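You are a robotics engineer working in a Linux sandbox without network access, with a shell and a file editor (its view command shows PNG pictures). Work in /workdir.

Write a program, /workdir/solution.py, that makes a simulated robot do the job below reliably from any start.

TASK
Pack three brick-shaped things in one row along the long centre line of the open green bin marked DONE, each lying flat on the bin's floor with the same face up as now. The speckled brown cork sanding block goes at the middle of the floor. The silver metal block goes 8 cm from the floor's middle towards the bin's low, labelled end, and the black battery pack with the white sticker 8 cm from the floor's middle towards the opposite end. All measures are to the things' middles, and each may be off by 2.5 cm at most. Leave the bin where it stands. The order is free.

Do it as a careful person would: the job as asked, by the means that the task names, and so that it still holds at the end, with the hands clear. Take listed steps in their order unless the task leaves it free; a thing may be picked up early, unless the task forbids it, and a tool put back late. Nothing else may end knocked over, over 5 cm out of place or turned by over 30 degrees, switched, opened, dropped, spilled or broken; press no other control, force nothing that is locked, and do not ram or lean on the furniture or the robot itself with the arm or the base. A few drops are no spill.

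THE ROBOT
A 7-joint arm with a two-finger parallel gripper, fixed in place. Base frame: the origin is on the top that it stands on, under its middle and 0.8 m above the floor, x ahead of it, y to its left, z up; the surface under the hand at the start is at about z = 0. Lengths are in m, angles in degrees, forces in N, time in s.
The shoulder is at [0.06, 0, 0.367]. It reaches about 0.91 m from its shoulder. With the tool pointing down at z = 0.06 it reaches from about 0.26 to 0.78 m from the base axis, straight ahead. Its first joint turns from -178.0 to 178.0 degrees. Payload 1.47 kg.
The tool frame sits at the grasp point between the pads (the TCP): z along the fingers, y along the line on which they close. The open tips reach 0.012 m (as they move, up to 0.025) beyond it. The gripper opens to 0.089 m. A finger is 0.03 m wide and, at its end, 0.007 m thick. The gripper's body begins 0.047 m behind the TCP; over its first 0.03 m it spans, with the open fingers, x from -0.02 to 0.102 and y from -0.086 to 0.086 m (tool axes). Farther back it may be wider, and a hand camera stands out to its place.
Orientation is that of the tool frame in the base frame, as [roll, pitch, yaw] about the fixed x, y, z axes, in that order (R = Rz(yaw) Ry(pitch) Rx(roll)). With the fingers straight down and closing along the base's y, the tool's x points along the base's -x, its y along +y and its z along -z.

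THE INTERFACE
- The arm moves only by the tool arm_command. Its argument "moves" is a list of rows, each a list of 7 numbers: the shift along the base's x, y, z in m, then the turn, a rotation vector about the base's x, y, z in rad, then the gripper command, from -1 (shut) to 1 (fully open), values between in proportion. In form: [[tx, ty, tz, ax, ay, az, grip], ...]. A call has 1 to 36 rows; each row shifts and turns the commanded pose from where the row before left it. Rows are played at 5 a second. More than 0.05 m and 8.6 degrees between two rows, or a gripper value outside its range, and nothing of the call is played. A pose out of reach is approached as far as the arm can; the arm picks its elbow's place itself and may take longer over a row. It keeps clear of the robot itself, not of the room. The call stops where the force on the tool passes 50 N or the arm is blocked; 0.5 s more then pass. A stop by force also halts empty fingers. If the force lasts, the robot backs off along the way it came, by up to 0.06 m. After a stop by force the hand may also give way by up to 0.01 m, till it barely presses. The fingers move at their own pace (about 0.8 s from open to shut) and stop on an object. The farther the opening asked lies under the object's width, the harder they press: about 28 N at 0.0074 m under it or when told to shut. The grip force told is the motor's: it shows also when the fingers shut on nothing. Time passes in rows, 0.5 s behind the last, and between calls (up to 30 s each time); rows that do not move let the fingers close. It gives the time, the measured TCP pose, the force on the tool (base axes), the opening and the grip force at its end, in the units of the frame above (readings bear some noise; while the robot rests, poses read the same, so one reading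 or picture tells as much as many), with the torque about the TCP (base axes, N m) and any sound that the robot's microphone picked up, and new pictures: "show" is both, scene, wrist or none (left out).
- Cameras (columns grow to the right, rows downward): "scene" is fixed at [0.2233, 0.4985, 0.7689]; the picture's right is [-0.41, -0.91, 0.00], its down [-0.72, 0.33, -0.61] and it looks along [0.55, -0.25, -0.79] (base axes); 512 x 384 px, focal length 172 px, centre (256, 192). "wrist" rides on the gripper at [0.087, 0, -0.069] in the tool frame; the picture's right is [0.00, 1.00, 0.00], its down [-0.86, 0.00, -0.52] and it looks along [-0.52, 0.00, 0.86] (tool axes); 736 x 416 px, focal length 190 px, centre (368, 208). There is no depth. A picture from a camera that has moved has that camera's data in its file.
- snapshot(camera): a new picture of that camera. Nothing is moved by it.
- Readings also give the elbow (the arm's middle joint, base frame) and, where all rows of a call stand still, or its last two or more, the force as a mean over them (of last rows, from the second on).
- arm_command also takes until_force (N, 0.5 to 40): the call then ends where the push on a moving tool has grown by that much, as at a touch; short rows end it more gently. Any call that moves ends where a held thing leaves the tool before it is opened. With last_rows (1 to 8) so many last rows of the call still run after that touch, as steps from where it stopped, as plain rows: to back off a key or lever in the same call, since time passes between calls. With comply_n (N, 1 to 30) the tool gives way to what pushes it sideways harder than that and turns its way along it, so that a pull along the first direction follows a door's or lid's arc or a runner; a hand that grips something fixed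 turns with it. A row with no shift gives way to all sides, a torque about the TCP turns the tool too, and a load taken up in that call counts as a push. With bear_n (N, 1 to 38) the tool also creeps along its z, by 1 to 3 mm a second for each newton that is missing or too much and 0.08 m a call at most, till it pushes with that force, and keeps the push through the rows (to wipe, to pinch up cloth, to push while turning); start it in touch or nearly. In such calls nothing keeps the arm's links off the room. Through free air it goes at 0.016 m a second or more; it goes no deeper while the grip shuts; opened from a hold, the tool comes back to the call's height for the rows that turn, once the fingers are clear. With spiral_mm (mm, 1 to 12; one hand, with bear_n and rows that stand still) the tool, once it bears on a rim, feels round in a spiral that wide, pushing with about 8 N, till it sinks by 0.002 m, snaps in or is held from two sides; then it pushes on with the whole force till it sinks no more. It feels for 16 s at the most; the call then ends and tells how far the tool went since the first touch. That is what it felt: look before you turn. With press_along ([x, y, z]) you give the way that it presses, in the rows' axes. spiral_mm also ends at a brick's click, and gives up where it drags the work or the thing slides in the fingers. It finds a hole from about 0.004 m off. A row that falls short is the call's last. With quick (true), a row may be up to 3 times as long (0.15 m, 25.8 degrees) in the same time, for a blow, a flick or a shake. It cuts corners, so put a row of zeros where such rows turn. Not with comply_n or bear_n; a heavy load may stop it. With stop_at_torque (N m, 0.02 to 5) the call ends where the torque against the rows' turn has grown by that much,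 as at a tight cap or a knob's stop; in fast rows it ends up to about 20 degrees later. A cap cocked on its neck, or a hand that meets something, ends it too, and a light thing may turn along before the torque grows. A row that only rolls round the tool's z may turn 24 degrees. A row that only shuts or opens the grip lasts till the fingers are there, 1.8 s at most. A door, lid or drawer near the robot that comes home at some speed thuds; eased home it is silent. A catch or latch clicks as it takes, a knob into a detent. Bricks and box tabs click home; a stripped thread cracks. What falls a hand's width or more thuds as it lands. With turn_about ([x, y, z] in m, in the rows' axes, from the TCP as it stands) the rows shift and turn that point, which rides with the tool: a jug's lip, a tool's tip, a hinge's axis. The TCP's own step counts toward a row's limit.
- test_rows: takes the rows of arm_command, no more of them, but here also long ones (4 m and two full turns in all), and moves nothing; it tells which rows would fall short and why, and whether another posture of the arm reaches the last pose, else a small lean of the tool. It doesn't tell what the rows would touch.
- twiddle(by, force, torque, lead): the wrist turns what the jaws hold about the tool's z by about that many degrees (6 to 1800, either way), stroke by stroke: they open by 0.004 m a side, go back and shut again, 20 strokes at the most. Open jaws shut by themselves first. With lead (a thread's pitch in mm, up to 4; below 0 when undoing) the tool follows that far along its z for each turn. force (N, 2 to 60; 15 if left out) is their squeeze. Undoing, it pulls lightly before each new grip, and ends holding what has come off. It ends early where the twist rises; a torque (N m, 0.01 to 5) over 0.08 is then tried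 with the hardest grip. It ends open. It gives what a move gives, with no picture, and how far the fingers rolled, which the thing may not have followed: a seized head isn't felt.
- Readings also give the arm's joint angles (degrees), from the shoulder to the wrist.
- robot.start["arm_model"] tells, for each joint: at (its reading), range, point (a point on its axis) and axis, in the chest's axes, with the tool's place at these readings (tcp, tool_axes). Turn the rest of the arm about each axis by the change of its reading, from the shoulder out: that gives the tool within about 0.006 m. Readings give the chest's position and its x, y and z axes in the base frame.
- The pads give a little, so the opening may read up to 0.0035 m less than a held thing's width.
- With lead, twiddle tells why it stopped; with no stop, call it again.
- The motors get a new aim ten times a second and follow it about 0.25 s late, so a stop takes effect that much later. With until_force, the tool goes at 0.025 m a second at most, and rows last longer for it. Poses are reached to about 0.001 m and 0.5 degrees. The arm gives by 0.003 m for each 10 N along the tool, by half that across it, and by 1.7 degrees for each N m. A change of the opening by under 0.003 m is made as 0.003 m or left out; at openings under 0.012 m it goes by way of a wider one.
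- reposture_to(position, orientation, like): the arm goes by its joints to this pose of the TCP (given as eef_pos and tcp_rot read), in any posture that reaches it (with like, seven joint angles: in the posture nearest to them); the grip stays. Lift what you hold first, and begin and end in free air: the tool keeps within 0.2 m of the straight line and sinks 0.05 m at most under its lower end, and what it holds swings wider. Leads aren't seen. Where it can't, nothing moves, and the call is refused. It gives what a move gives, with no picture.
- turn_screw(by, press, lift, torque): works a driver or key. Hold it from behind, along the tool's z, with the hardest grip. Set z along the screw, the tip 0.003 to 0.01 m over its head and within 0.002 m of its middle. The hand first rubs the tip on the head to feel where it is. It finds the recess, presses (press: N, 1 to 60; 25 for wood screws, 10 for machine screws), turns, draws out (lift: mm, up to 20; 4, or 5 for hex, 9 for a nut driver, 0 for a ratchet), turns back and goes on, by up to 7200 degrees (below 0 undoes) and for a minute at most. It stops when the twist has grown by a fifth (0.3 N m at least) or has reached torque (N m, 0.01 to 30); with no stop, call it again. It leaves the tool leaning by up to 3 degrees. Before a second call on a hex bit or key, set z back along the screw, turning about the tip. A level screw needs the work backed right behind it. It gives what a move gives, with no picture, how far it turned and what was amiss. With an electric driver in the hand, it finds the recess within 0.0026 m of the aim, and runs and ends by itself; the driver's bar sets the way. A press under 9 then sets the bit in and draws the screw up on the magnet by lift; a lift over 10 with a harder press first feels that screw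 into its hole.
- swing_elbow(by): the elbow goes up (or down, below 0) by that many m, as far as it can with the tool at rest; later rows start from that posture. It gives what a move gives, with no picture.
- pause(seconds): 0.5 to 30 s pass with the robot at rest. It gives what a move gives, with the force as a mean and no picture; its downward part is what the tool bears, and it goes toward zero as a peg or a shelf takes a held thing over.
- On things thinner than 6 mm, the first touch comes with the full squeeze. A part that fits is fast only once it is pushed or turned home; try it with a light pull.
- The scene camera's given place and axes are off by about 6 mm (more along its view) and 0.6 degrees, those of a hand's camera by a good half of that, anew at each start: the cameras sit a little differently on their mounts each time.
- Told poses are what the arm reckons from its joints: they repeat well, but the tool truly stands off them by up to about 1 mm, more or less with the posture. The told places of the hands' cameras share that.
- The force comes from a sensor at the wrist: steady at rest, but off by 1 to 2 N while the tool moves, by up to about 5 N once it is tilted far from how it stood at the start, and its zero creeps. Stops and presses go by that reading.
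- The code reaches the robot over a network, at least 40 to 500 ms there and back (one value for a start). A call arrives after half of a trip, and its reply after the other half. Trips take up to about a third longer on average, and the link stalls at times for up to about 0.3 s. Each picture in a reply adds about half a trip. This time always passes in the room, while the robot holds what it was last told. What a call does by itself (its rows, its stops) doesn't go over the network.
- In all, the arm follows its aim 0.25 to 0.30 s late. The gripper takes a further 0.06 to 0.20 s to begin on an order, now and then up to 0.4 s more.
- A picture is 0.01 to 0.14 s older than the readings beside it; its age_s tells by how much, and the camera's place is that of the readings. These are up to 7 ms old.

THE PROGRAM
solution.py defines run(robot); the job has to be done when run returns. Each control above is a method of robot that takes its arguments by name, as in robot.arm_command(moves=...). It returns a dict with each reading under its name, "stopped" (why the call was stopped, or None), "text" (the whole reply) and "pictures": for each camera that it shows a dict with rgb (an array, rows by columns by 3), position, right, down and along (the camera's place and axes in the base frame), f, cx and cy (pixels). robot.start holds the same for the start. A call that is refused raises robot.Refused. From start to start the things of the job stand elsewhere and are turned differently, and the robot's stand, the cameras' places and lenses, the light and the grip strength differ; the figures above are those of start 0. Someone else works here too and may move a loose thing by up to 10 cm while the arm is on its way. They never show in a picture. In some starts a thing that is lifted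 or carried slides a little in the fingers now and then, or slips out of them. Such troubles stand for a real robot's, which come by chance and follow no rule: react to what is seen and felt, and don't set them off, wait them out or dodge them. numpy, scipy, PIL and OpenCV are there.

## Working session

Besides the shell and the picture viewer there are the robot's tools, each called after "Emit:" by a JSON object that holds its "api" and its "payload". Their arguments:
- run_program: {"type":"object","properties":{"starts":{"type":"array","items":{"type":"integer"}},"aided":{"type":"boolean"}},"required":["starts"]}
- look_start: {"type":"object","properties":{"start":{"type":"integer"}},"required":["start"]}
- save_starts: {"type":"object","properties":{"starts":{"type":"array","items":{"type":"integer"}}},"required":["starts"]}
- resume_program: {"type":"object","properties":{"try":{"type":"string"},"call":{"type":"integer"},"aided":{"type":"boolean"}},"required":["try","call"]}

Start 0 reads:
time_s: 0.0
eef_pos: [0.4525, -0.0985, 0.3421]
tcp_rot: [180.0, 0.0, -179.9]
force: [0.0, 0.0, 0.0]
torque: [0.0, 0.0, 0.0]
gripper_width: 0.0889
finger_force: 0.0
joint angles: [-101.2, -50.6, 66.2, 124.4, 45.3, 84.2, 128.0]
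elbow: [0.1481, 0.2, 0.5691]
chest position: [0.0, -0.0001, 0.3671]
chest axes: [[1.0, 0.0, 0.0], [0.0, 1.0, 0.0], [0.0, 0.0, 1.0]]
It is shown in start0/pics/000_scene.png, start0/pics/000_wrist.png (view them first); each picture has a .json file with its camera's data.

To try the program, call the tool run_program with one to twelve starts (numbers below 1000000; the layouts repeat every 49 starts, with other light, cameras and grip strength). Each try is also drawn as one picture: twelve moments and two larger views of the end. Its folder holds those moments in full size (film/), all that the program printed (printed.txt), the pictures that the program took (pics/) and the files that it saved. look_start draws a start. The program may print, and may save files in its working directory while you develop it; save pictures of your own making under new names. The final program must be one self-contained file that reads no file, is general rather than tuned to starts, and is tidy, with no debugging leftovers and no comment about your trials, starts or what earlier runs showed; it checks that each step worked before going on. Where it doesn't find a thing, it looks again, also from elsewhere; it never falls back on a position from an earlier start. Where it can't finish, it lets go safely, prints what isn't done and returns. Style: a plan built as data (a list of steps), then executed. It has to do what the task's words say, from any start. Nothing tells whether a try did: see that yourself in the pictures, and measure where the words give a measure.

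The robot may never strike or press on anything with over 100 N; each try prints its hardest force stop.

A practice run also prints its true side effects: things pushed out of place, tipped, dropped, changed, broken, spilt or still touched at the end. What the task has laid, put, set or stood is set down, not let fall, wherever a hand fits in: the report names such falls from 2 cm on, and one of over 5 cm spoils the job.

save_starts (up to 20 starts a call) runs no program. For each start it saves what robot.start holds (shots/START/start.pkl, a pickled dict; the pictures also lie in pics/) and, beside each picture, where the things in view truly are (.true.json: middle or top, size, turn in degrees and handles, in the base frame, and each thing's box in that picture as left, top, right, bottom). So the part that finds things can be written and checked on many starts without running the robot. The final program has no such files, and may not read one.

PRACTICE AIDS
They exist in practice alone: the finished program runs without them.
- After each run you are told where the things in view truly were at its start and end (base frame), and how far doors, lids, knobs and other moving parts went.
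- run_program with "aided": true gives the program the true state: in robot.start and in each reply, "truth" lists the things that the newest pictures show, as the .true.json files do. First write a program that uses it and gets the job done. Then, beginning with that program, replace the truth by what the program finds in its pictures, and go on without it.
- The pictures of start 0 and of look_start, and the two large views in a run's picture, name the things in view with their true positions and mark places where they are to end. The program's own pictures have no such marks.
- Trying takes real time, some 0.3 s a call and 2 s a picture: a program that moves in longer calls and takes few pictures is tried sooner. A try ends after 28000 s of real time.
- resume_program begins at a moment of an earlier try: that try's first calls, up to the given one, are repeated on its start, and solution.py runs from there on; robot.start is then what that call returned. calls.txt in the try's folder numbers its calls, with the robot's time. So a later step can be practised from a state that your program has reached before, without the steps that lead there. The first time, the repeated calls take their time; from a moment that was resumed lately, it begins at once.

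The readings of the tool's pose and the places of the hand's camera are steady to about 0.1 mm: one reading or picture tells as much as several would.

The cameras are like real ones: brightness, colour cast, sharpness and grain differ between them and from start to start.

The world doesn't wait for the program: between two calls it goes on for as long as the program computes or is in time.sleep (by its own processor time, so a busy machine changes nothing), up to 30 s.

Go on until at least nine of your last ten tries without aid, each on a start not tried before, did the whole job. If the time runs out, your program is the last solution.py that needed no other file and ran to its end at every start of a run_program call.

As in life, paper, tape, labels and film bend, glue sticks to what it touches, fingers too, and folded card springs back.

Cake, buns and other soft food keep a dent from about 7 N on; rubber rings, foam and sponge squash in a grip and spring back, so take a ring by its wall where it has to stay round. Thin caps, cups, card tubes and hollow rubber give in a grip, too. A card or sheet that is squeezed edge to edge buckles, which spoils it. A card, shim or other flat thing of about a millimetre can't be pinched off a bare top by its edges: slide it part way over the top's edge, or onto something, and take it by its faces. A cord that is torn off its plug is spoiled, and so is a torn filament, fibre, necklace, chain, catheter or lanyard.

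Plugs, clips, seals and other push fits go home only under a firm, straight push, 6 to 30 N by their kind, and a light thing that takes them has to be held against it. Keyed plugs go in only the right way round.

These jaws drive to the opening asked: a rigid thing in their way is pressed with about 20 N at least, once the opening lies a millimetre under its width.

```bash
cd /workdir; ls -laR . | head -50; cat start0/pics/*.json; nproc; python3 -V; pip list 2>/dev/null
```

```text
.:
total 16
drwxr-xr-x  4 agent agent 4096 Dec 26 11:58 .
drwxr-xr-x 22 root  root  4096 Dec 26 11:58 ..
drwxr-xr-x  2 agent agent 4096 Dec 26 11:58 pics
drwxr-xr-x  3 agent agent 4096 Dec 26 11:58 start0

./pics:
total 8
drwxr-xr-x 2 agent agent 4096 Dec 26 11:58 .
drwxr-xr-x 4 agent agent 4096 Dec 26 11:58 ..

./start0:
total 12
drwxr-xr-x 3 agent agent 4096 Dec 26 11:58 .
drwxr-xr-x 4 agent agent 4096 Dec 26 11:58 ..
drwxr-xr-x 2 agent agent 4096 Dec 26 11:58 pics

./start0/pics:
total 704
drwxr-xr-x 2 agent agent   4096 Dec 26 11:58 .
drwxr-xr-x 3 agent agent   4096 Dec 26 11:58 ..
-rw-r--r-- 1 agent agent    198 Jan  1  1970 000_scene.json
-rw-r--r-- 1 agent agent 354796 Jan  1  1970 000_scene.png
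-rw-r--r-- 1 agent agent    197 Jan  1  1970 000_wrist.json
-rw-r--r-- 1 agent agent 344927 Jan  1  1970 000_wrist.png
{"position": [0.2233, 0.4985, 0.7689], "right": [-0.4114, -0.9115, 0.0], "down": [-0.724, 0.3268, -0.6075], "along": [0.5537, -0.2499, -0.7943], "f": 171.6, "cx": 256.0, "cy": 192.0, "age_s": 0.036}{"position": [0.3654, -0.099, 0.4111], "right": [-0.0013, 1.0, -0.0011], "down": [0.8568, 0.0016, 0.5156], "along": [0.5156, -0.0002, -0.8568], "f": 189.8, "cx": 368.0, "cy": 208.0, "age_s": 0.023}2
Python 3.13.15
```

View /workdir/start0/pics/000_scene.png

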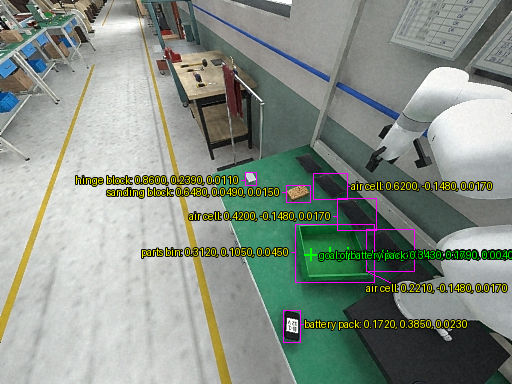

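View /workdir/start0/pics/000_wrist.png

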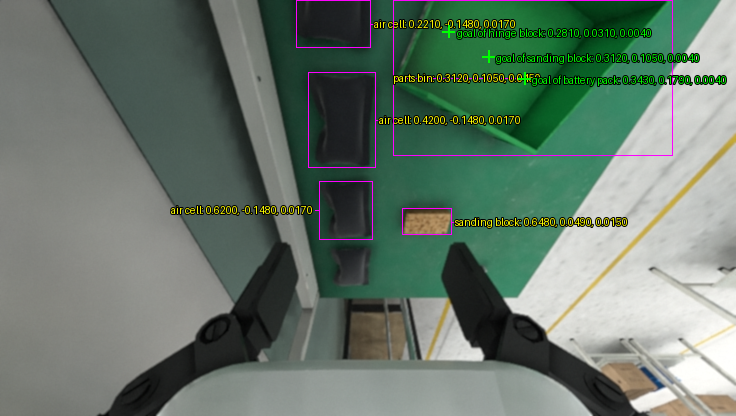

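Emit:
{"api": "save_starts", "payload": {"starts": [0,1,2,3,4,5,6,7,8,9,10,11,12,13,14,15,16,17,18,19]}}

```text
shots/0: start.pkl, pics/000_scene.true.json, pics/000_wrist.true.json
shots/1: start.pkl, pics/000_scene.true.json, pics/000_wrist.true.json
shots/2: start.pkl, pics/000_scene.true.json, pics/000_wrist.true.json
shots/3: start.pkl, pics/000_scene.true.json, pics/000_wrist.true.json
shots/4: start.pkl, pics/000_scene.true.json, pics/000_wrist.true.json
shots/5: start.pkl, pics/000_scene.true.json, pics/000_wrist.true.json
shots/6: start.pkl, pics/000_scene.true.json, pics/000_wrist.true.json
shots/7: start.pkl, pics/000_scene.true.json, pics/000_wrist.true.json
shots/8: start.pkl, pics/000_scene.true.json, pics/000_wrist.true.json
shots/9: start.pkl, pics/000_scene.true.json, pics/000_wrist.true.json
shots/10: start.pkl, pics/000_scene.true.json, pics/000_wrist.true.json
shots/11: start.pkl, pics/000_scene.true.json, pics/000_wrist.true.json
shots/12: start.pkl, pics/000_scene.true.json, pics/000_wrist.true.json
shots/13: start.pkl, pics/000_scene.true.json, pics/000_wrist.true.json
shots/14: start.pkl, pics/000_scene.true.json, pics/000_wrist.true.json
shots/15: start.pkl, pics/000_scene.true.json, pics/000_wrist.true.json
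shots/16: start.pkl, pics/000_scene.true.json, pics/000_wrist.true.json
shots/17: start.pkl, pics/000_scene.true.json, pics/000_wrist.true.json
shots/18: start.pkl, pics/000_scene.true.json, pics/000_wrist.true.json
shots/19: start.pkl, pics/000_scene.true.json, pics/000_wrist.true.json
```

```bash
cd /workdir; ls -R shots | head -30; python3 -c "
import pickle
d=pickle.load(open('shots/0/start.pkl','rb'))
for k,v in d.items():
    if k!='pictures': print(k,v)
for k,v in d['pictures'].items():
    print(k,{a:(b if a!='rgb' else b.shape) for a,b in v.items()})
"; cat shots/0/pics/*.true.json; python3 -c "import cv2,scipy,numpy;print(cv2.__version__,scipy.__version__,numpy.__version__)"
```

```text
shots:
0
1
10
11
12
13
14
15
16
17
18
19
2
3
4
5
6
7
8
9

shots/0:
pics
start.pkl

shots/0/pics:
000_scene.json
000_scene.png
000_scene.true.json
stopped None
text time_s: 0.0
eef_pos: [0.4525, -0.0985, 0.3421]
tcp_rot: [180.0, 0.0, -179.9]
force: [0.0, 0.0, 0.0]
torque: [0.0, 0.0, 0.0]
gripper_width: 0.0889
finger_force: 0.0
joint angles: [-101.2, -50.6, 66.2, 124.4, 45.3, 84.2, 128.0]
elbow: [0.1481, 0.2, 0.5691]
chest position: [0.0, -0.0001, 0.3671]
chest axes: [[1.0, 0.0, 0.0], [0.0, 1.0, 0.0], [0.0, 0.0, 1.0]]
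time_s 0.0
eef_pos [0.4525, -0.0985, 0.3421]
tcp_rot [180.0, 0.0, -179.9]
force [0.0, 0.0, 0.0]
torque [0.0, 0.0, 0.0]
gripper_width 0.0889
finger_force 0.0
joint angles [-101.2, -50.6, 66.2, 124.4, 45.3, 84.2, 128.0]
elbow [0.1481, 0.2, 0.5691]
chest position [0.0, -0.0001, 0.3671]
chest axes [[1.0, 0.0, 0.0], [0.0, 1.0, 0.0], [0.0, 0.0, 1.0]]
arm_model {'at': [-101.2, -50.61, 66.17, 124.41, 45.27, 84.22, 128.05], 'range': [[-175.0, 175.0], [-116.0, 118.0], [-175.0, 175.0], [-3.0, 181.0], [-175.0, 175.0], [-95.0, 178.0], [-175.0, 175.0]], 'point': [[0.06, 0.0, 0.0], [0.06, 0.0, 0.0], [0.104, 0.2221, 0.186], [0.1485, 0.1996, 0.2023], [0.4056, -0.0387, 0.222], [0.4056, -0.0387, 0.222], [0.4525, -0.0985, 0.125]], 'axis': [[0.0, 0.0, 1.0], [0.981, -0.1942, 0.0], [0.1501, 0.7582, 0.6345], [0.509, 0.4909, -0.707], [0.6145, -0.7825, -0.1009], [0.7865, 0.6176, -0.0003], [-0.0004, 0.0, -1.0]], 'slides': [False, False, False, False, False, False, False], 'tcp': [0.4525, -0.0985, -0.0248], 'tool_axes': [[-1.0, -0.0017, 0.0004], [-0.0017, 1.0, 0.0], [-0.0004, 0.0, -1.0]]}
scene {'position': array([0.2233, 0.4985, 0.7689]), 'right': array([-0.4114, -0.9115,  0.    ]), 'down': array([-0.724 ,  0.3268, -0.6075]), 'along': array([ 0.5537, -0.2499, -0.7943]), 'f': 171.6, 'cx': 256.0, 'cy': 192.0, 'age_s': 0.036, 'rgb': (384, 512, 3)}
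wrist {'position': array([ 0.3654, -0.099 ,  0.4111]), 'right': array([-0.0013,  1.    , -0.0011]), 'down': array([0.8568, 0.0016, 0.5156]), 'along': array([ 5.156e-01, -2.000e-04, -8.568e-01]), 'f': 189.8, 'cx': 368.0, 'cy': 208.0, 'age_s': 0.023, 'rgb': (416, 736, 3)}
{"time_s": 0.0, "things": [{"name": "sanding block", "centre": [0.648, 0.049, 0.015], "size": [0.11, 0.062, 0.03], "yaw": 90.0, "tilt": 0, "foot_top_z": [0.0, 0.03], "box": [286, 185, 310, 202]}, {"name": "riveted parts bin", "top": [0.312, 0.105, 0.004], "size": [0.184, 0.244], "yaw": -23.0}, {"name": "hinge block", "centre": [0.86, 0.239, 0.011], "size": [0.07, 0.045, 0.022], "yaw": 0.0, "tilt": 0, "foot_top_z": [0.0, 0.022], "box": [245, 172, 256, 185]}, {"name": "battery pack", "centre": [0.172, 0.385, 0.023], "size": [0.05, 0.075, 0.045], "yaw": 56.0, "tilt": 0, "foot_top_z": [0.0, 0.045], "box": [283, 310, 300, 342]}, {"name": "air cell", "centre": [0.42, -0.148, 0.017], "corners": [[0.345, -0.087, 0.015], [0.344, -0.204, 0.014], [0.491, -0.211, 0.014], [0.502, -0.095, 0.015]], "top_z": 0.038, "box": [337, 198, 376, 230]}, {"name": "air cell", "centre": [0.62, -0.148, 0.017], "corners": [[0.696, -0.088, 0.015], [0.539, -0.095, 0.015], [0.55, -0.21, 0.014], [0.696, -0.204, 0.014]], "top_z": 0.038, "box": [313, 173, 347, 199]}, {"name": "air cell", "centre": [0.221, -0.148, 0.017], "corners": [[0.147, -0.085, 0.015], [0.143, -0.202, 0.014], [0.289, -0.213, 0.014], [0.303, -0.097, 0.015]], "top_z": 0.038, "box": [366, 229, 414, 271]}, {"name": "parts bin", "centre": [0.312, 0.105, 0.045], "size": [0.2, 0.26, 0.09], "yaw": -23.0, "tilt": 0, "foot_top_z": [0.0, 0.09], "box": [295, 224, 374, 282]}]}{"time_s": 0.0, "things": [{"name": "sanding block", "centre": [0.648, 0.049, 0.015], "size": [0.11, 0.062,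 0.03], "yaw": 90.0, "tilt": 0, "foot_top_z": [0.0, 0.03], "box": [402, 208, 451, 234]}, {"name": "riveted parts bin", "top": [0.312, 0.105, 0.004], "size": [0.184, 0.244], "yaw": -23.0}, {"name": "hinge block", "centre": [0.86, 0.239, 0.011], "size": [0.07, 0.045, 0.022], "yaw": 0.0, "tilt": 0, "foot_top_z": [0.0, 0.022]}, {"name": "battery pack", "centre": [0.172, 0.385, 0.023], "size": [0.05, 0.075, 0.045], "yaw": 56.0, "tilt": 0, "foot_top_z": [0.0, 0.045]}, {"name": "air cell", "centre": [0.42, -0.148, 0.017], "corners": [[0.345, -0.087, 0.015], [0.344, -0.204, 0.014], [0.491, -0.211, 0.014], [0.502, -0.095, 0.015]], "top_z": 0.038, "box": [308, 72, 375, 167]}, {"name": "air cell", "centre": [0.62, -0.148, 0.017], "corners": [[0.696, -0.088, 0.015], [0.539, -0.095, 0.015], [0.55, -0.21, 0.014], [0.696, -0.204, 0.014]], "top_z": 0.038, "box": [319, 181, 372, 239]}, {"name": "air cell", "centre": [0.221, -0.148, 0.017], "corners": [[0.147, -0.085, 0.015], [0.143, -0.202, 0.014], [0.289, -0.213, 0.014], [0.303, -0.097, 0.015]], "top_z": 0.038, "box": [296, 0, 370, 47]}, {"name": "parts bin", "centre": [0.312, 0.105, 0.045], "size": [0.2, 0.26, 0.09], "yaw": -23.0, "tilt": 0, "foot_top_z": [0.0, 0.09], "box": [393, 0, 672, 155]}]}4.12.0 1.16.1 2.3.5
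```

Emit:
{"api": "save_starts", "payload": {"starts": [20,21,22,23,24,25,26,27,28,29,30,31,32,33,34,35,36,37,38,39]}}

```text
shots/20: start.pkl, pics/000_scene.true.json, pics/000_wrist.true.json
shots/21: start.pkl, pics/000_scene.true.json, pics/000_wrist.true.json
shots/22: start.pkl, pics/000_scene.true.json, pics/000_wrist.true.json
shots/23: start.pkl, pics/000_scene.true.json, pics/000_wrist.true.json
shots/24: start.pkl, pics/000_scene.true.json, pics/000_wrist.true.json
shots/25: start.pkl, pics/000_scene.true.json, pics/000_wrist.true.json
shots/26: start.pkl, pics/000_scene.true.json, pics/000_wrist.true.json
shots/27: start.pkl, pics/000_scene.true.json, pics/000_wrist.true.json
shots/28: start.pkl, pics/000_scene.true.json, pics/000_wrist.true.json
shots/29: start.pkl, pics/000_scene.true.json, pics/000_wrist.true.json
shots/30: start.pkl, pics/000_scene.true.json, pics/000_wrist.true.json
shots/31: start.pkl, pics/000_scene.true.json, pics/000_wrist.true.json
shots/32: start.pkl, pics/000_scene.true.json, pics/000_wrist.true.json
shots/33: start.pkl, pics/000_scene.true.json, pics/000_wrist.true.json
shots/34: start.pkl, pics/000_scene.true.json, pics/000_wrist.true.json
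shots/35: start.pkl, pics/000_scene.true.json, pics/000_wrist.true.json
shots/36: start.pkl, pics/000_scene.true.json, pics/000_wrist.true.json
shots/37: start.pkl, pics/000_scene.true.json, pics/000_wrist.true.json
shots/38: start.pkl, pics/000_scene.true.json, pics/000_wrist.true.json
shots/39: start.pkl, pics/000_scene.true.json, pics/000_wrist.true.json
```

```bash
cd /workdir; cat > summ.py <<'E'
import pickle,json,glob,sys
import numpy as np
for s in sorted(int(p.split('/')[1]) for p in glob.glob('shots/*')):
    d=pickle.load(open(f'shots/{s}/start.pkl','rb'))
    t=json.load(open(f'shots/{s}/pics/000_scene.true.json'))
    sc=d['pictures']['scene'];w=d['pictures']['wrist']
    print(s,'eef',d['eef_pos'],d['tcp_rot'],'scene',sc['position'],sc['f'],sc['rgb'].shape,'wf',w['f'])
    for th in t['things']:
        if th['name'] in('air cell','riveted parts bin'):continue
        print('    ',th['name'],th.get('centre'),th.get('size'),th.get('yaw'),'r=%.2f'%np.hypot(*th.get('centre',[0,0])[:2]),'box' in th)
E
python3 summ.py | head -120
```

```text
0 eef [0.4525, -0.0985, 0.3421] [180.0, 0.0, -179.9] scene [0.2233 0.4985 0.7689] 171.6 (384, 512, 3) wf 189.8
     sanding block [0.648, 0.049, 0.015] [0.11, 0.062, 0.03] 90.0 r=0.65 True
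     hinge block [0.86, 0.239, 0.011] [0.07, 0.045, 0.022] 0.0 r=0.89 True
     battery pack [0.172, 0.385, 0.023] [0.05, 0.075, 0.045] 56.0 r=0.42 True
     parts bin [0.312, 0.105, 0.045] [0.2, 0.26, 0.09] -23.0 r=0.33 True
1 eef [0.4495, -0.1107, 0.328] [-179.9, 0.0, -180.0] scene [ 0.2196 -0.6469  0.7686] 246.8 (384, 512, 3) wf 189.8
     sanding block [0.1, -0.583, 0.015] [0.11, 0.062, 0.03] 0.0 r=0.59 True
     hinge block [0.267, -0.594, 0.011] [0.07, 0.045, 0.022] -90.0 r=0.65 True
     battery pack [0.171, 0.18, 0.023] [0.05, 0.075, 0.045] 16.0 r=0.25 True
     parts bin [0.268, -0.253, 0.045] [0.2, 0.26, 0.09] -82.0 r=0.37 True
2 eef [0.4551, 0.0831, 0.3702] [180.0, 0.0, 179.9] scene [0.0513 0.4969 0.7687] 229.2 (384, 512, 3) wf 189.8
     sanding block [0.68, 0.059, 0.015] [0.11, 0.062, 0.03] 90.0 r=0.68 True
     hinge block [0.65, 0.245, 0.011] [0.07, 0.045, 0.022] 0.0 r=0.69 True
     battery pack [0.096, 0.276, 0.023] [0.05, 0.075, 0.045] -22.0 r=0.29 True
     parts bin [0.41, 0.272, 0.045] [0.2, 0.26, 0.09] 71.0 r=0.49 True
3 eef [0.4578, -0.0668, 0.2773] [-179.8, -0.1, -179.7] scene [ 0.2234 -0.4987  0.7689] 208.5 (384, 512, 3) wf 189.8
     sanding block [0.328, 0.081, 0.015] [0.11, 0.062, 0.03] -90.0 r=0.34 True
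     hinge block [0.223, -0.158, 0.011] [0.07, 0.045, 0.022] 180.0 r=0.27 True
     battery pack [0.558, -0.275, 0.023] [0.05, 0.075, 0.045] 132.0 r=0.62 True
     parts bin [0.517, -0.024, 0.045] [0.2, 0.26, 0.09] -86.0 r=0.52 True
     upholstery bench first drawer [0.33, -0.213, -0.124] None None r=0.39 True
4 eef [0.2435, -0.3401, 0.3733] [180.0, 0.2, 179.9] scene [ 0.3979 -0.4989  0.6082] 184.8 (384, 512, 3) wf 189.8
     sanding block [0.258, -0.12, 0.015] [0.11, 0.062, 0.03] -135.0 r=0.28 True
     hinge block [0.095, -0.255, 0.011] [0.07, 0.045, 0.022] 135.0 r=0.27 True
     battery pack [0.252, -0.593, 0.023] [0.05, 0.075, 0.045] -177.0 r=0.64 True
5 eef [0.457, -0.0744, 0.2903] [180.0, 0.0, -179.9] scene [0.3997 0.4958 0.6094] 239.5 (384, 512, 3) wf 189.8
     sanding block [0.787, 0.09, 0.015] [0.11, 0.062, 0.03] 90.0 r=0.79 True
     hinge block [0.673, 0.241, 0.011] [0.07, 0.045, 0.022] 0.0 r=0.71 True
     battery pack [0.007, 0.272, 0.023] [0.05, 0.075, 0.045] 126.0 r=0.27 True
     parts bin [0.392, 0.075, 0.045] [0.2, 0.26, 0.09] 109.0 r=0.40 True
6 eef [0.4219, 0.3274, 0.3314] [-180.0, 0.0, -180.0] scene [0.2226 0.6482 0.7686] 190.8 (384, 512, 3) wf 189.8
     sanding block [0.835, -0.001, 0.015] [0.11, 0.062, 0.03] 90.0 r=0.84 True
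     hinge block [0.796, 0.211, 0.011] [0.07, 0.045, 0.022] 0.0 r=0.82 True
     battery pack [0.228, 0.297, 0.023] [0.05, 0.075, 0.045] 100.0 r=0.37 True
     parts bin [0.422, 0.198, 0.045] [0.2, 0.26, 0.09] -20.0 r=0.47 True
7 eef [0.4465, -0.1205, 0.2848] [-179.9, 0.0, 179.8] scene [ 0.2203 -0.6463  0.609 ] 224.7 (384, 512, 3) wf 189.8
     sanding block [0.257, -0.004, 0.015] [0.11, 0.062, 0.03] -135.0 r=0.26 True
     hinge block [0.03, -0.204, 0.011] [0.07, 0.045, 0.022] 135.0 r=0.21 True
     battery pack [0.566, -0.535, 0.023] [0.05, 0.075, 0.045] 36.0 r=0.78 True
     parts bin [0.251, -0.342, 0.045] [0.2, 0.26, 0.09] -93.0 r=0.42 True
8 eef [0.4609, -0.0437, 0.2836] [179.9, 0.1, -179.8] scene [0.0517 0.6458 0.6098] 256.8 (384, 512, 3) wf 189.8
     sanding block [0.774, 0.1, 0.015] [0.11, 0.062, 0.03] 90.0 r=0.78 True
     hinge block [0.594, 0.192, 0.011] [0.07, 0.045, 0.022] 0.0 r=0.62 True
     battery pack [0.083, 0.336, 0.023] [0.05, 0.075, 0.045] -46.0 r=0.35 True
     parts bin [0.371, 0.257, 0.045] [0.2, 0.26, 0.09] -168.0 r=0.45 True
9 eef [0.3342, -0.1712, 0.2855] [180.0, 0.0, -180.0] scene [0.2195 0.6465 0.7689] 195.4 (384, 512, 3) wf 189.8
     sanding block [0.547, -0.512, 0.015] [0.11, 0.062, 0.03] 45.0 r=0.75 True
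     hinge block [0.597, -0.391, 0.011] [0.07, 0.045, 0.022] -45.0 r=0.71 True
     battery pack [0.294, 0.161, 0.023] [0.05, 0.075, 0.045] -89.0 r=0.34 True
     parts bin [0.369, -0.209, 0.045] [0.2, 0.26, 0.09] -118.0 r=0.42 True
     upholstery bench first drawer [0.483, -0.182, -0.124] None None r=0.52 True
10 eef [0.4844, 0.2106, 0.2823] [-180.0, 0.0, 179.9] scene [0.2206 0.6457 0.7696] 254.8 (384, 512, 3) wf 189.8
     sanding block [0.834, -0.074, 0.015] [0.11, 0.062, 0.03] 90.0 r=0.84 True
     hinge block [0.856, 0.034, 0.011] [0.07, 0.045, 0.022] 0.0 r=0.86 True
     battery pack [0.393, 0.239, 0.023] [0.05, 0.075, 0.045] 119.0 r=0.46 True
     parts bin [0.276, 0.014, 0.045] [0.2, 0.26, 0.09] -175.0 r=0.28 True
     upholstery bench first drawer [0.57, 0.113, -0.124] None None r=0.58 True
11 eef [0.2062, 0.3171, 0.351] [-179.8, -0.1, 179.9] scene [0.3997 0.498  0.768 ] 193.8 (384, 512, 3) wf 189.8
     sanding block [0.069, -0.181, 0.015] [0.11, 0.062, 0.03] -45.0 r=0.19 True
     hinge block [0.347, -0.12, 0.011] [0.07, 0.045, 0.022] -135.0 r=0.37 True
     battery pack [0.547, 0.127, 0.023] [0.05, 0.075, 0.045] -6.0 r=0.56 True
     parts bin [0.354, 0.26, 0.045] [0.2, 0.26, 0.09] 12.0 r=0.44 True
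12 eef [0.401, 0.1323, 0.3769] [-180.0, 0.1, 180.0] scene [ 0.0525 -0.6465  0.7694] 215.8 (384, 512, 3) wf 189.8
     sanding block [0.097, -0.212, 0.015] [0.11, 0.062, 0.03] -90.0 r=0.23 True
     hinge block [0.138, -0.335, 0.011] [0.07, 0.045, 0.022] 180.0 r=0.36 True
     battery pack [0.77, -0.186, 0.023] [0.05, 0.075, 0.045] -37.0 r=0.79 True
     parts bin [0.411, -0.123, 0.045] [0.2, 0.26, 0.09] -87.0 r=0.43 True
13 eef [0.482, -0.2298, 0.2665] [-180.0, 0.0, -179.9] scene [0.2231 0.4964 0.61  ] 198.2 (384, 512, 3) wf 189.8
     sanding block [0.613, -0.314, 0.015] [0.11, 0.062, 0.03] 45.0 r=0.69 True
     hinge block [0.572, -0.169, 0.011] [0.07, 0.045, 0.022] -45.0 r=0.60 True
     battery pack [0.288, 0.061, 0.023] [0.05, 0.075, 0.045] -27.0 r=0.29 True
     parts bin [0.334, -0.329, 0.045] [0.2, 0.26, 0.09] 140.0 r=0.47 True
     upholstery bench first drawer [0.483, -0.182, -0.124] None None r=0.52 True
14 eef [0.2681, -0.4545, 0.3155] [-179.9, 0.0, 180.0] scene [ 0.0511 -0.4993  0.6078] 188.7 (384, 512, 3) wf 189.8
     sanding block [0.038, -0.726, 0.015] [0.11, 0.062, 0.03] 0.0 r=0.73 True
     hinge block [0.148, -0.623, 0.011] [0.07, 0.045, 0.022] -90.0 r=0.64 True
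     battery pack [0.252, 0.036, 0.023] [0.05, 0.075, 0.045] 37.0 r=0.25 True
     parts bin [0.149, -0.354, 0.045] [0.2, 0.26, 0.09] 122.0 r=0.38 True
15 eef [0.4665, -0.2196, 0.2897] [180.0, 0.1, 179.9] scene [ 0.2192 -0.647   0.7685] 171.6 (384, 512, 3) wf 189.8
     sanding block [0.133, -0.8, 0.015] [0.11, 0.062, 0.03] 0.0 r=0.81 True
     hinge block [0.39, -0.78, 0.011] [0.07, 0.045, 0.022] -90.0 r=0.87 True
     battery pack [0.173, -0.082, 0.023] [0.05, 0.075, 0.045] 9.0 r=0.19 True
     parts bin [0.22, -0.401, 0.045] [0.2, 0.26, 0.09] -174.0 r=0.46 True
16 eef [0.0643, 0.363, 0.3257] [-180.0, 0.1, 180.0] scene [0.3993 0.6462 0.6092] 257.1 (384, 512, 3) wf 189.8
     sanding block [0.161, -0.173, 0.015] [0.11, 0.062, 0.03] 0.0 r=0.24 True
     hinge block [0.283, -0.237, 0.011] [0.07, 0.045, 0.022] -90.0 r=0.37 True
     battery pack [0.348, 0.465, 0.023] [0.05, 0.075, 0.045] -130.0 r=0.58 True
     parts bin [0.109, 0.334, 0.045] [0.2, 0.26, 0.09] -19.0 r=0.35 True
17 eef [0.369, -0.2628, 0.3047] [180.0, 0.0, -179.9] scene [0.2195 0.6448 0.7709] 254.7 (384, 512, 3) wf 189.8
     sanding block [0.605, -0.439, 0.015] [0.11, 0.062, 0.03] 45.0 r=0.75 True
     hinge block [0.753, -0.297, 0.011] [0.07, 0.045, 0.022] -45.0 r=0.81 True
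     battery pack [0.277, 0.04, 0.023] [0.05, 0.075, 0.045] 160.0 r=0.28 True
     parts bin [0.321, -0.192, 0.045] [0.2, 0.26, 0.09] 53.0 r=0.37 True
18 eef [0.1226, 0.4457, 0.3502] [180.0, 0.0, 180.0] scene [0.3979 0.4991 0.6081] 171.6 (384, 512, 3) wf 189.8
     sanding block [0.08, -0.23, 0.015] [0.11, 0.062, 0.03] 0.0 r=0.24 True
     hinge block [0.304, -0.277, 0.011] [0.07, 0.045, 0.022] -90.0 r=0.41 True
     battery pack [0.279, 0.575, 0.023] [0.05, 0.075, 0.045] -31.0 r=0.64 True
     parts bin [0.242, 0.355, 0.045] [0.2, 0.26, 0.09] 44.0 r=0.43 True
19 eef [0.1495, 0.024, 0.1883] [-177.0, 20.4, 18.5] scene [ 0.4009 -0.497   0.6085] 204.3 (384, 512, 3) wf 189.8
     sanding block [0.464, -0.455, 0.015] [0.11, 0.062, 0.03] 45.0 r=0.65 True
     hinge block [0.564, -0.397, 0.011] [0.07, 0.045, 0.022] -45.0 r=0.69 True
     battery pack [0.22, 0.203, 0.023] [0.05, 0.075, 0.045] 118.0 r=0.30 True
     parts bin [0.255, -0.199, 0.045] [0.2, 0.26, 0.09] 78.0 r=0.32 True
     polishing cloth [0.004, 0.333, 0.001] None None r=0.33 True
     polishing cloth [-0.166, 0.162, 0.001] None None r=0.23 True
     neck pad [-0.198, -0.127, 0.025] None None r=0.24 True
20 eef [0.448, -0.1175, 0.3309] [-180.0, 0.1, 179.9] scene [0.0538 0.6477 0.6097] 230.2 (384, 512, 3) wf 189.8
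     sanding block [0.892, 0.123, 0.015] [0.11, 0.062, 0.03] 90.0 r=0.90 True
     hinge block [0.668, 0.204, 0.011] [0.07, 0.045, 0.022] 0.0 r=0.70 True
     battery pack [0.3, 0.239, 0.023] [0.05, 0.075, 0.045] -100.0 r=0.38 True
     parts bin [0.383, -0.017, 0.045] [0.2, 0.26, 0.09] -159.0 r=0.38 True
21 eef [0.2264, -0.4738, 0.2895] [-180.0, 0.0, 180.0] scene [ 0.399  -0.4981  0.6081] 246.4 (384, 512, 3) wf 189.8
     sanding block [0.263, -0.034, 0.015] [0.11, 0.062, 0.03] -90.0 r=0.27 True
     hinge block [0.007, -0.194, 0.011] [0.07, 0.045, 0.022] 180.0 r=0.19 True
     battery pack [0.694, -0.142, 0.023] [0.05, 0.075, 0.045] -7.0 r=0.71 True
22 eef [0.2163, 0.3993, 0.2828] [180.0, 0.0, 180.0] scene [0.4011 0.6463 0.6092] 205.1 (384, 512, 3) wf 189.8
     sanding block [0.554, 0.124, 0.015] [0.11, 0.062, 0.03] 90.0 r=0.57 True
     hinge block [0.799, 0.305, 0.011] [0.07, 0.045, 0.022] 0.0 r=0.86 True
     battery pack [0.073, 0.288, 0.023] [0.05, 0.075, 0.045] -173.0 r=0.30 True
     parts bin [0.294, 0.076, 0.045] [0.2, 0.26, 0.09] 20.0 r=0.30 TrueException ignored on flushing sys.stdout:
BrokenPipeError: [Errno 32] Broken pipe
```

```bash
cd /workdir; python3 summ.py | tail -n +120; cat > mont.py <<'E'
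import sys,pickle,cv2,numpy as np
cam=sys.argv[1]; ss=[int(a) for a in sys.argv[3:]]
ims=[]
for s in ss:
    d=pickle.load(open(f'shots/{s}/start.pkl','rb'))
    im=d['pictures'][cam]['rgb'][:,:,::-1].copy()
    cv2.putText(im,str(s),(5,20),0,0.7,(0,255,255),2); ims.append(im)
n=3 if cam=='scene' else 2
while len(ims)%n: ims.append(ims[0]*0)
cv2.imwrite(sys.argv[2],np.vstack([np.hstack(ims[i:i+n]) for i in range(0,len(ims),n)]))
E
mkdir -p v; python3 mont.py scene v/a.png 0 1 2 3 4 5 6 7 8; python3 mont.py scene v/b.png 9 10 11 12 13 14 15 16 19
```

```text
     parts bin [0.294, 0.076, 0.045] [0.2, 0.26, 0.09] 20.0 r=0.30 True
23 eef [0.4238, -0.1861, 0.3128] [180.0, 0.0, 180.0] scene [ 0.2214 -0.4994  0.7679] 220.0 (384, 512, 3) wf 189.8
     sanding block [0.098, -0.732, 0.015] [0.11, 0.062, 0.03] 0.0 r=0.74 True
     hinge block [0.311, -0.643, 0.011] [0.07, 0.045, 0.022] -90.0 r=0.71 True
     battery pack [0.325, 0.084, 0.023] [0.05, 0.075, 0.045] 81.0 r=0.34 True
     parts bin [0.215, -0.378, 0.045] [0.2, 0.26, 0.09] 56.0 r=0.43 True
24 eef [0.3634, -0.2156, 0.3005] [180.0, 0.0, 180.0] scene [0.4016 0.6455 0.7701] 221.8 (384, 512, 3) wf 189.8
     sanding block [0.444, -0.373, 0.015] [0.11, 0.062, 0.03] 45.0 r=0.58 True
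     hinge block [0.585, -0.191, 0.011] [0.07, 0.045, 0.022] -45.0 r=0.62 True
     battery pack [0.301, 0.117, 0.023] [0.05, 0.075, 0.045] 172.0 r=0.32 True
     parts bin [0.405, -0.143, 0.045] [0.2, 0.26, 0.09] -50.0 r=0.43 True
     upholstery bench first drawer [0.483, -0.182, -0.124] None None r=0.52 True
25 eef [0.2271, 0.3227, 0.354] [180.0, 0.0, -180.0] scene [0.2192 0.6471 0.7685] 238.1 (384, 512, 3) wf 189.8
     sanding block [0.017, 0.303, 0.015] [0.11, 0.062, 0.03] -45.0 r=0.30 True
     hinge block [0.303, 0.202, 0.011] [0.07, 0.045, 0.022] -135.0 r=0.36 True
     battery pack [0.573, 0.366, 0.023] [0.05, 0.075, 0.045] -30.0 r=0.68 True
     parts bin [0.236, 0.424, 0.045] [0.2, 0.26, 0.09] -176.0 r=0.49 True
26 eef [0.2848, 0.3541, 0.3505] [-180.0, -0.1, 179.9] scene [0.4005 0.6465 0.6089] 236.1 (384, 512, 3) wf 189.8
     sanding block [0.281, 0.067, 0.015] [0.11, 0.062, 0.03] -45.0 r=0.29 True
     hinge block [0.382, -0.122, 0.011] [0.07, 0.045, 0.022] -135.0 r=0.40 True
     battery pack [0.635, 0.357, 0.023] [0.05, 0.075, 0.045] 120.0 r=0.73 True
27 eef [0.4625, -0.0068, 0.2831] [180.0, 0.0, 179.9] scene [ 0.0534 -0.6469  0.6099] 196.8 (384, 512, 3) wf 189.8
     sanding block [0.237, 0.037, 0.015] [0.11, 0.062, 0.03] -90.0 r=0.24 True
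     hinge block [0.079, -0.176, 0.011] [0.07, 0.045, 0.022] 180.0 r=0.19 True
     battery pack [0.698, -0.134, 0.023] [0.05, 0.075, 0.045] -133.0 r=0.71 True
     parts bin [0.437, -0.236, 0.045] [0.2, 0.26, 0.09] -78.0 r=0.50 True
28 eef [0.3275, 0.2924, 0.3277] [-180.0, 0.1, -179.9] scene [0.0535 0.499  0.6089] 254.2 (384, 512, 3) wf 189.8
     sanding block [0.729, 0.365, 0.015] [0.11, 0.062, 0.03] 135.0 r=0.82 True
     hinge block [0.583, 0.522, 0.011] [0.07, 0.045, 0.022] 45.0 r=0.78 True
     battery pack [0.221, 0.361, 0.023] [0.05, 0.075, 0.045] 20.0 r=0.42 True
     parts bin [0.371, 0.144, 0.045] [0.2, 0.26, 0.09] -34.0 r=0.40 True
29 eef [0.2916, -0.3246, 0.3529] [-180.0, 0.0, -180.0] scene [0.3968 0.4967 0.7699] 199.6 (384, 512, 3) wf 189.8
     sanding block [0.131, -0.576, 0.015] [0.11, 0.062, 0.03] 0.0 r=0.59 True
     hinge block [0.255, -0.634, 0.011] [0.07, 0.045, 0.022] -90.0 r=0.68 True
     battery pack [0.263, 0.05, 0.023] [0.05, 0.075, 0.045] 177.0 r=0.27 True
     parts bin [0.279, -0.322, 0.045] [0.2, 0.26, 0.09] 83.0 r=0.43 True
30 eef [0.1191, 0.3528, 0.3229] [180.0, 0.0, 179.9] scene [0.399  0.4973 0.7684] 236.1 (384, 512, 3) wf 189.8
     sanding block [0.756, 0.006, 0.015] [0.11, 0.062, 0.03] 90.0 r=0.76 True
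     hinge block [0.659, 0.185, 0.011] [0.07, 0.045, 0.022] 0.0 r=0.68 True
     battery pack [0.057, 0.33, 0.023] [0.05, 0.075, 0.045] 134.0 r=0.33 True
     parts bin [0.285, 0.243, 0.045] [0.2, 0.26, 0.09] -17.0 r=0.37 True
31 eef [0.1953, 0.3364, 0.3268] [-180.0, 0.0, 180.0] scene [0.3993 0.4969 0.7678] 260.3 (384, 512, 3) wf 189.8
     sanding block [0.817, 0.192, 0.015] [0.11, 0.062, 0.03] 90.0 r=0.84 True
     hinge block [0.724, 0.215, 0.011] [0.07, 0.045, 0.022] 0.0 r=0.76 True
     battery pack [0.43, 0.367, 0.023] [0.05, 0.075, 0.045] -72.0 r=0.57 True
     parts bin [0.317, 0.064, 0.045] [0.2, 0.26, 0.09] 65.0 r=0.32 True
     polishing cloth [-0.083, 0.288, 0.001] None None r=0.30 True
32 eef [0.201, -0.3497, 0.3212] [180.0, 0.1, -180.0] scene [ 0.3985 -0.6477  0.7683] 197.4 (384, 512, 3) wf 189.8
     sanding block [0.096, -0.704, 0.015] [0.11, 0.062, 0.03] 0.0 r=0.71 True
     hinge block [0.298, -0.506, 0.011] [0.07, 0.045, 0.022] -90.0 r=0.59 True
     battery pack [0.317, 0.034, 0.023] [0.05, 0.075, 0.045] 162.0 r=0.32 True
     parts bin [0.034, -0.333, 0.045] [0.2, 0.26, 0.09] -180.0 r=0.33 True
33 eef [0.4325, -0.2186, 0.3534] [180.0, -0.1, 179.9] scene [0.4001 0.496  0.7917] 227.1 (384, 512, 3) wf 189.8
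     sanding block [-0.057, 0.197, 0.015] [0.11, 0.062, 0.03] -90.0 r=0.21 True
     battery pack [0.284, -0.154, 0.023] [0.05, 0.075, 0.045] -154.0 r=0.32 True
     parts bin [0.398, 0.088, 0.045] [0.2, 0.26, 0.09] -126.0 r=0.41 True
34 eef [0.3273, -0.4134, 0.3704] [180.0, 0.0, 180.0] scene [ 0.0531 -0.6472  0.6095] 256.6 (384, 512, 3) wf 189.8
     sanding block [0.268, -0.09, 0.015] [0.11, 0.062, 0.03] -135.0 r=0.28 True
     hinge block [0.107, -0.259, 0.011] [0.07, 0.045, 0.022] 135.0 r=0.28 True
     battery pack [0.595, -0.631, 0.023] [0.05, 0.075, 0.045] 14.0 r=0.87 True
     parts bin [0.39, -0.289, 0.045] [0.2, 0.26, 0.09] 150.0 r=0.49 True
35 eef [0.4607, 0.0401, 0.3181] [-180.0, 0.0, -180.0] scene [0.2208 0.4963 0.769 ] 235.9 (384, 512, 3) wf 189.8
     sanding block [0.619, 0.13, 0.015] [0.11, 0.062, 0.03] 90.0 r=0.63 True
     hinge block [0.648, 0.362, 0.011] [0.07, 0.045, 0.022] 0.0 r=0.74 True
     battery pack [-0.005, 0.247, 0.023] [0.05, 0.075, 0.045] -151.0 r=0.25 True
     parts bin [0.317, 0.197, 0.045] [0.2, 0.26, 0.09] 157.0 r=0.37 True
36 eef [-0.0353, -0.459, 0.2808] [179.9, 0.1, 179.9] scene [ 0.3988 -0.6473  0.6085] 188.4 (384, 512, 3) wf 189.8
     sanding block [0.062, -0.205, 0.015] [0.11, 0.062, 0.03] -135.0 r=0.21 True
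     hinge block [0.049, -0.328, 0.011] [0.07, 0.045, 0.022] 135.0 r=0.33 True
     battery pack [0.481, -0.704, 0.023] [0.05, 0.075, 0.045] -53.0 r=0.85 True
     upholstery bench first drawer [0.083, -0.384, -0.124] None None r=0.39 False
     parts bin [0.309, -0.387, 0.045] [0.2, 0.26, 0.09] 11.0 r=0.50 True
37 eef [0.2725, 0.425, 0.3397] [-180.0, 0.0, -180.0] scene [0.3977 0.6479 0.7686] 196.1 (384, 512, 3) wf 189.8
     sanding block [0.545, -0.018, 0.015] [0.11, 0.062, 0.03] 90.0 r=0.55 True
     hinge block [0.662, 0.234, 0.011] [0.07, 0.045, 0.022] 0.0 r=0.70 True
     battery pack [0.014, 0.306, 0.023] [0.05, 0.075, 0.045] 79.0 r=0.31 True
     parts bin [0.34, 0.205, 0.045] [0.2, 0.26, 0.09] -26.0 r=0.40 True
38 eef [0.1869, -0.4077, 0.3027] [-180.0, 0.0, -180.0] scene [ 0.3976 -0.4994  0.6083] 231.0 (384, 512, 3) wf 189.8
     sanding block [0.089, -0.629, 0.015] [0.11, 0.062, 0.03] 0.0 r=0.64 True
     hinge block [0.147, -0.816, 0.011] [0.07, 0.045, 0.022] -90.0 r=0.83 True
     battery pack [0.214, -0.105, 0.023] [0.05, 0.075, 0.045] -115.0 r=0.24 True
     parts bin [0.187, -0.392, 0.045] [0.2, 0.26, 0.09] -5.0 r=0.43 True
     upholstery bench first drawer [0.213, -0.47, -0.124] None None r=0.52 True
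39 eef [-0.0411, -0.4176, 0.3625] [179.9, 0.3, 179.9] scene [ 0.2194 -0.4994  0.7677] 230.5 (384, 512, 3) wf 189.8
     sanding block [0.076, -0.729, 0.015] [0.11, 0.062, 0.03] 0.0 r=0.73 True
     hinge block [0.348, -0.662, 0.011] [0.07, 0.045, 0.022] -90.0 r=0.75 True
     battery pack [0.216, 0.086, 0.023] [0.05, 0.075, 0.045] 73.0 r=0.23 True
     parts bin [0.068, -0.314, 0.045] [0.2, 0.26, 0.09] -71.0 r=0.32 True
```

View /workdir/v/a.png

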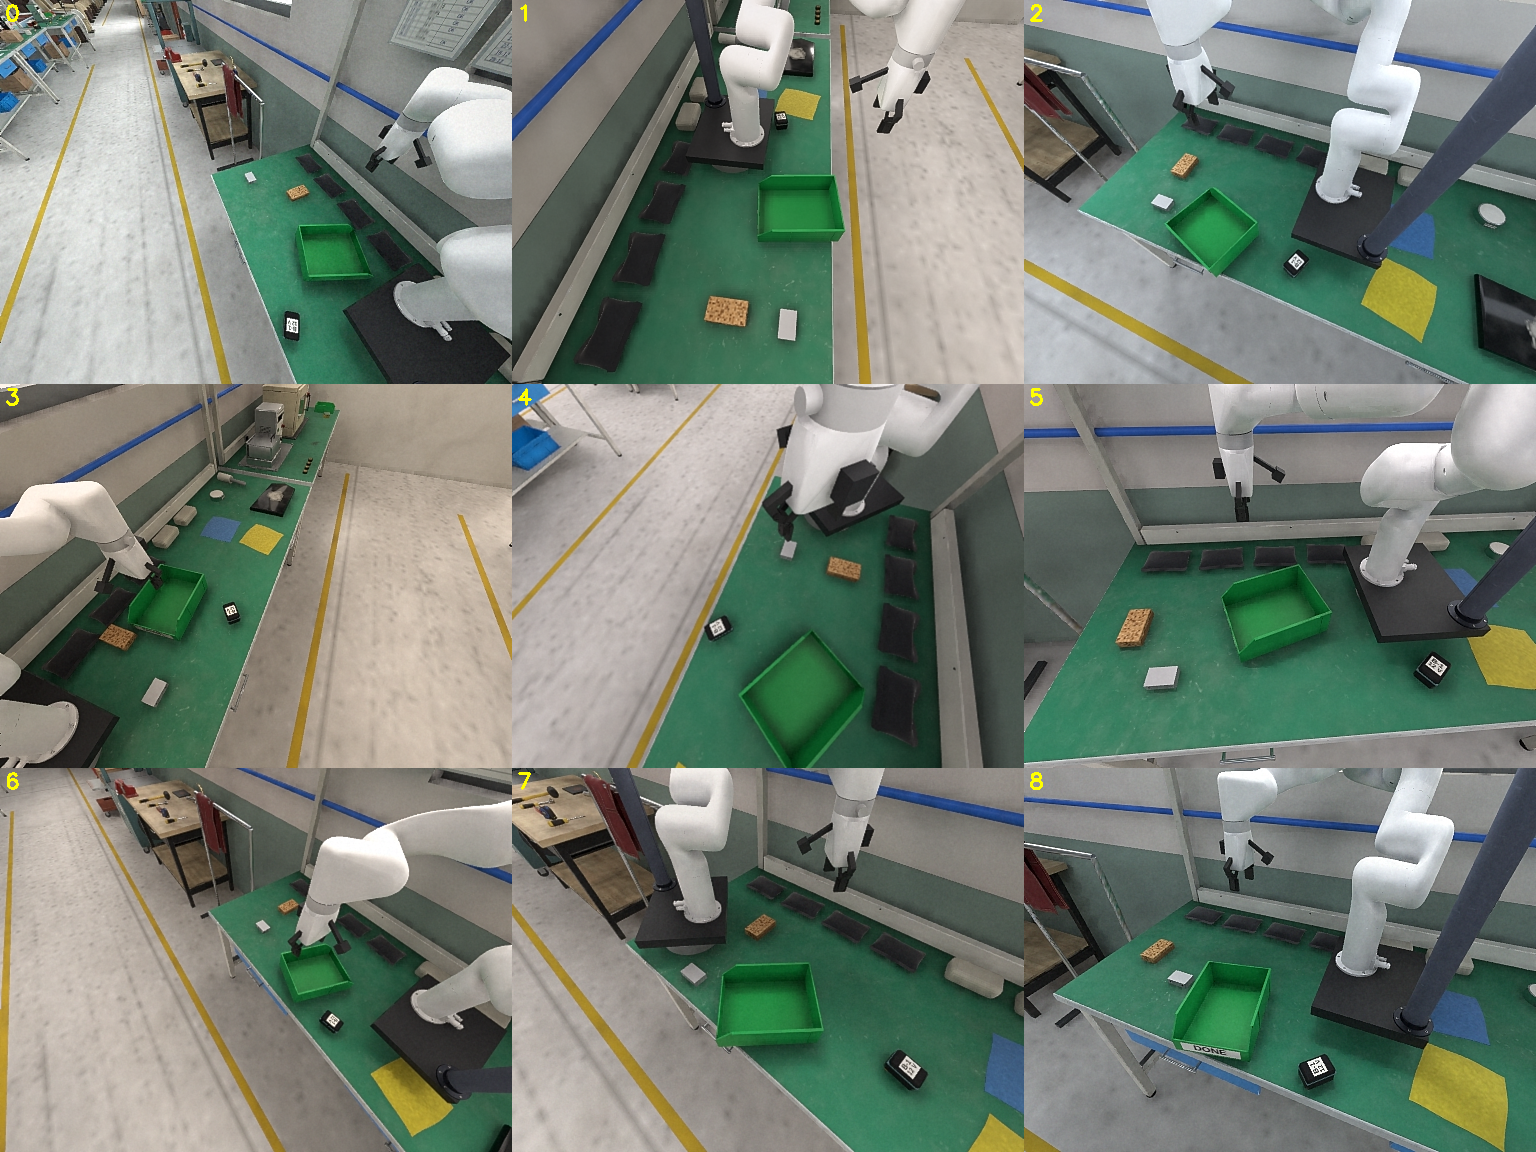

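View /workdir/v/b.png

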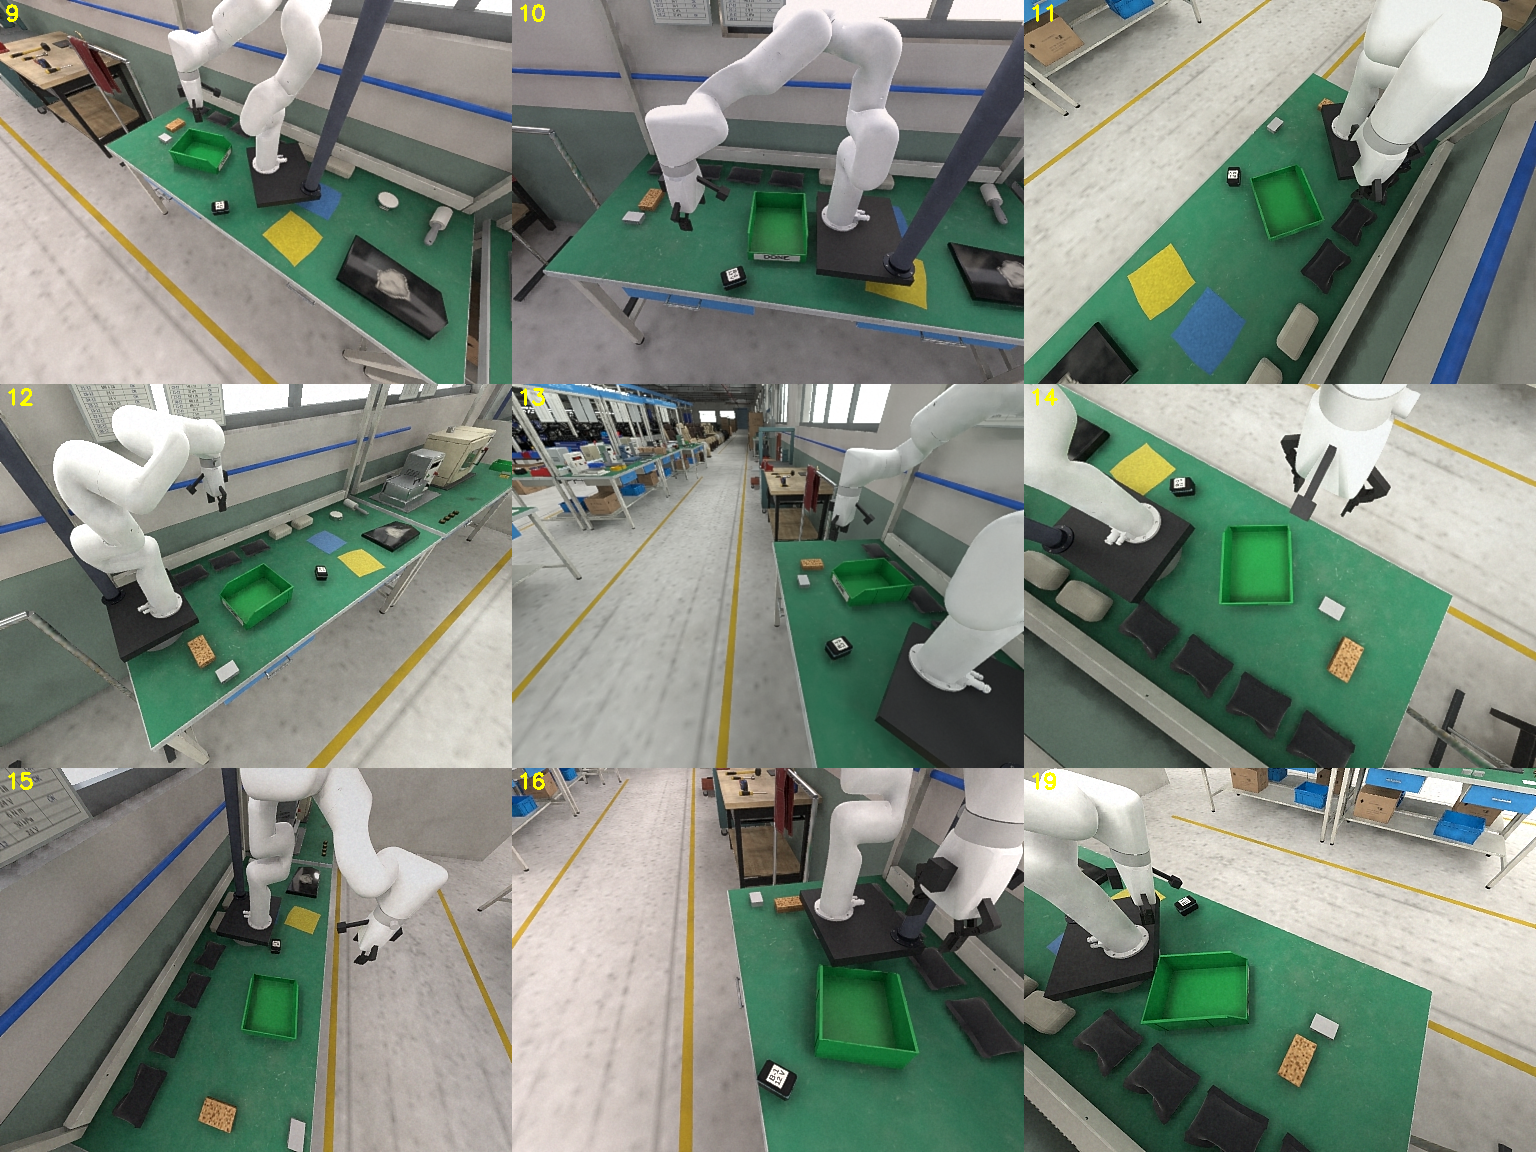

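Emit:
{"api": "save_starts", "payload": {"starts": [40,41,42,43,44,45,46,47,48,49,50,51,52,53,54,55,56,57,58,59]}}

```text
shots/40: start.pkl, pics/000_scene.true.json, pics/000_wrist.true.json
shots/41: start.pkl, pics/000_scene.true.json, pics/000_wrist.true.json
shots/42: start.pkl, pics/000_scene.true.json, pics/000_wrist.true.json
shots/43: start.pkl, pics/000_scene.true.json, pics/000_wrist.true.json
shots/44: start.pkl, pics/000_scene.true.json, pics/000_wrist.true.json
shots/45: start.pkl, pics/000_scene.true.json, pics/000_wrist.true.json
shots/46: start.pkl, pics/000_scene.true.json, pics/000_wrist.true.json
shots/47: start.pkl, pics/000_scene.true.json, pics/000_wrist.true.json
shots/48: start.pkl, pics/000_scene.true.json, pics/000_wrist.true.json
shots/49: start.pkl, pics/000_scene.true.json, pics/000_wrist.true.json
shots/50: start.pkl, pics/000_scene.true.json, pics/000_wrist.true.json
shots/51: start.pkl, pics/000_scene.true.json, pics/000_wrist.true.json
shots/52: start.pkl, pics/000_scene.true.json, pics/000_wrist.true.json
shots/53: start.pkl, pics/000_scene.true.json, pics/000_wrist.true.json
shots/54: start.pkl, pics/000_scene.true.json, pics/000_wrist.true.json
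shots/55: start.pkl, pics/000_scene.true.json, pics/000_wrist.true.json
shots/56: start.pkl, pics/000_scene.true.json, pics/000_wrist.true.json
shots/57: start.pkl, pics/000_scene.true.json, pics/000_wrist.true.json
shots/58: start.pkl, pics/000_scene.true.json, pics/000_wrist.true.json
shots/59: start.pkl, pics/000_scene.true.json, pics/000_wrist.true.json
```

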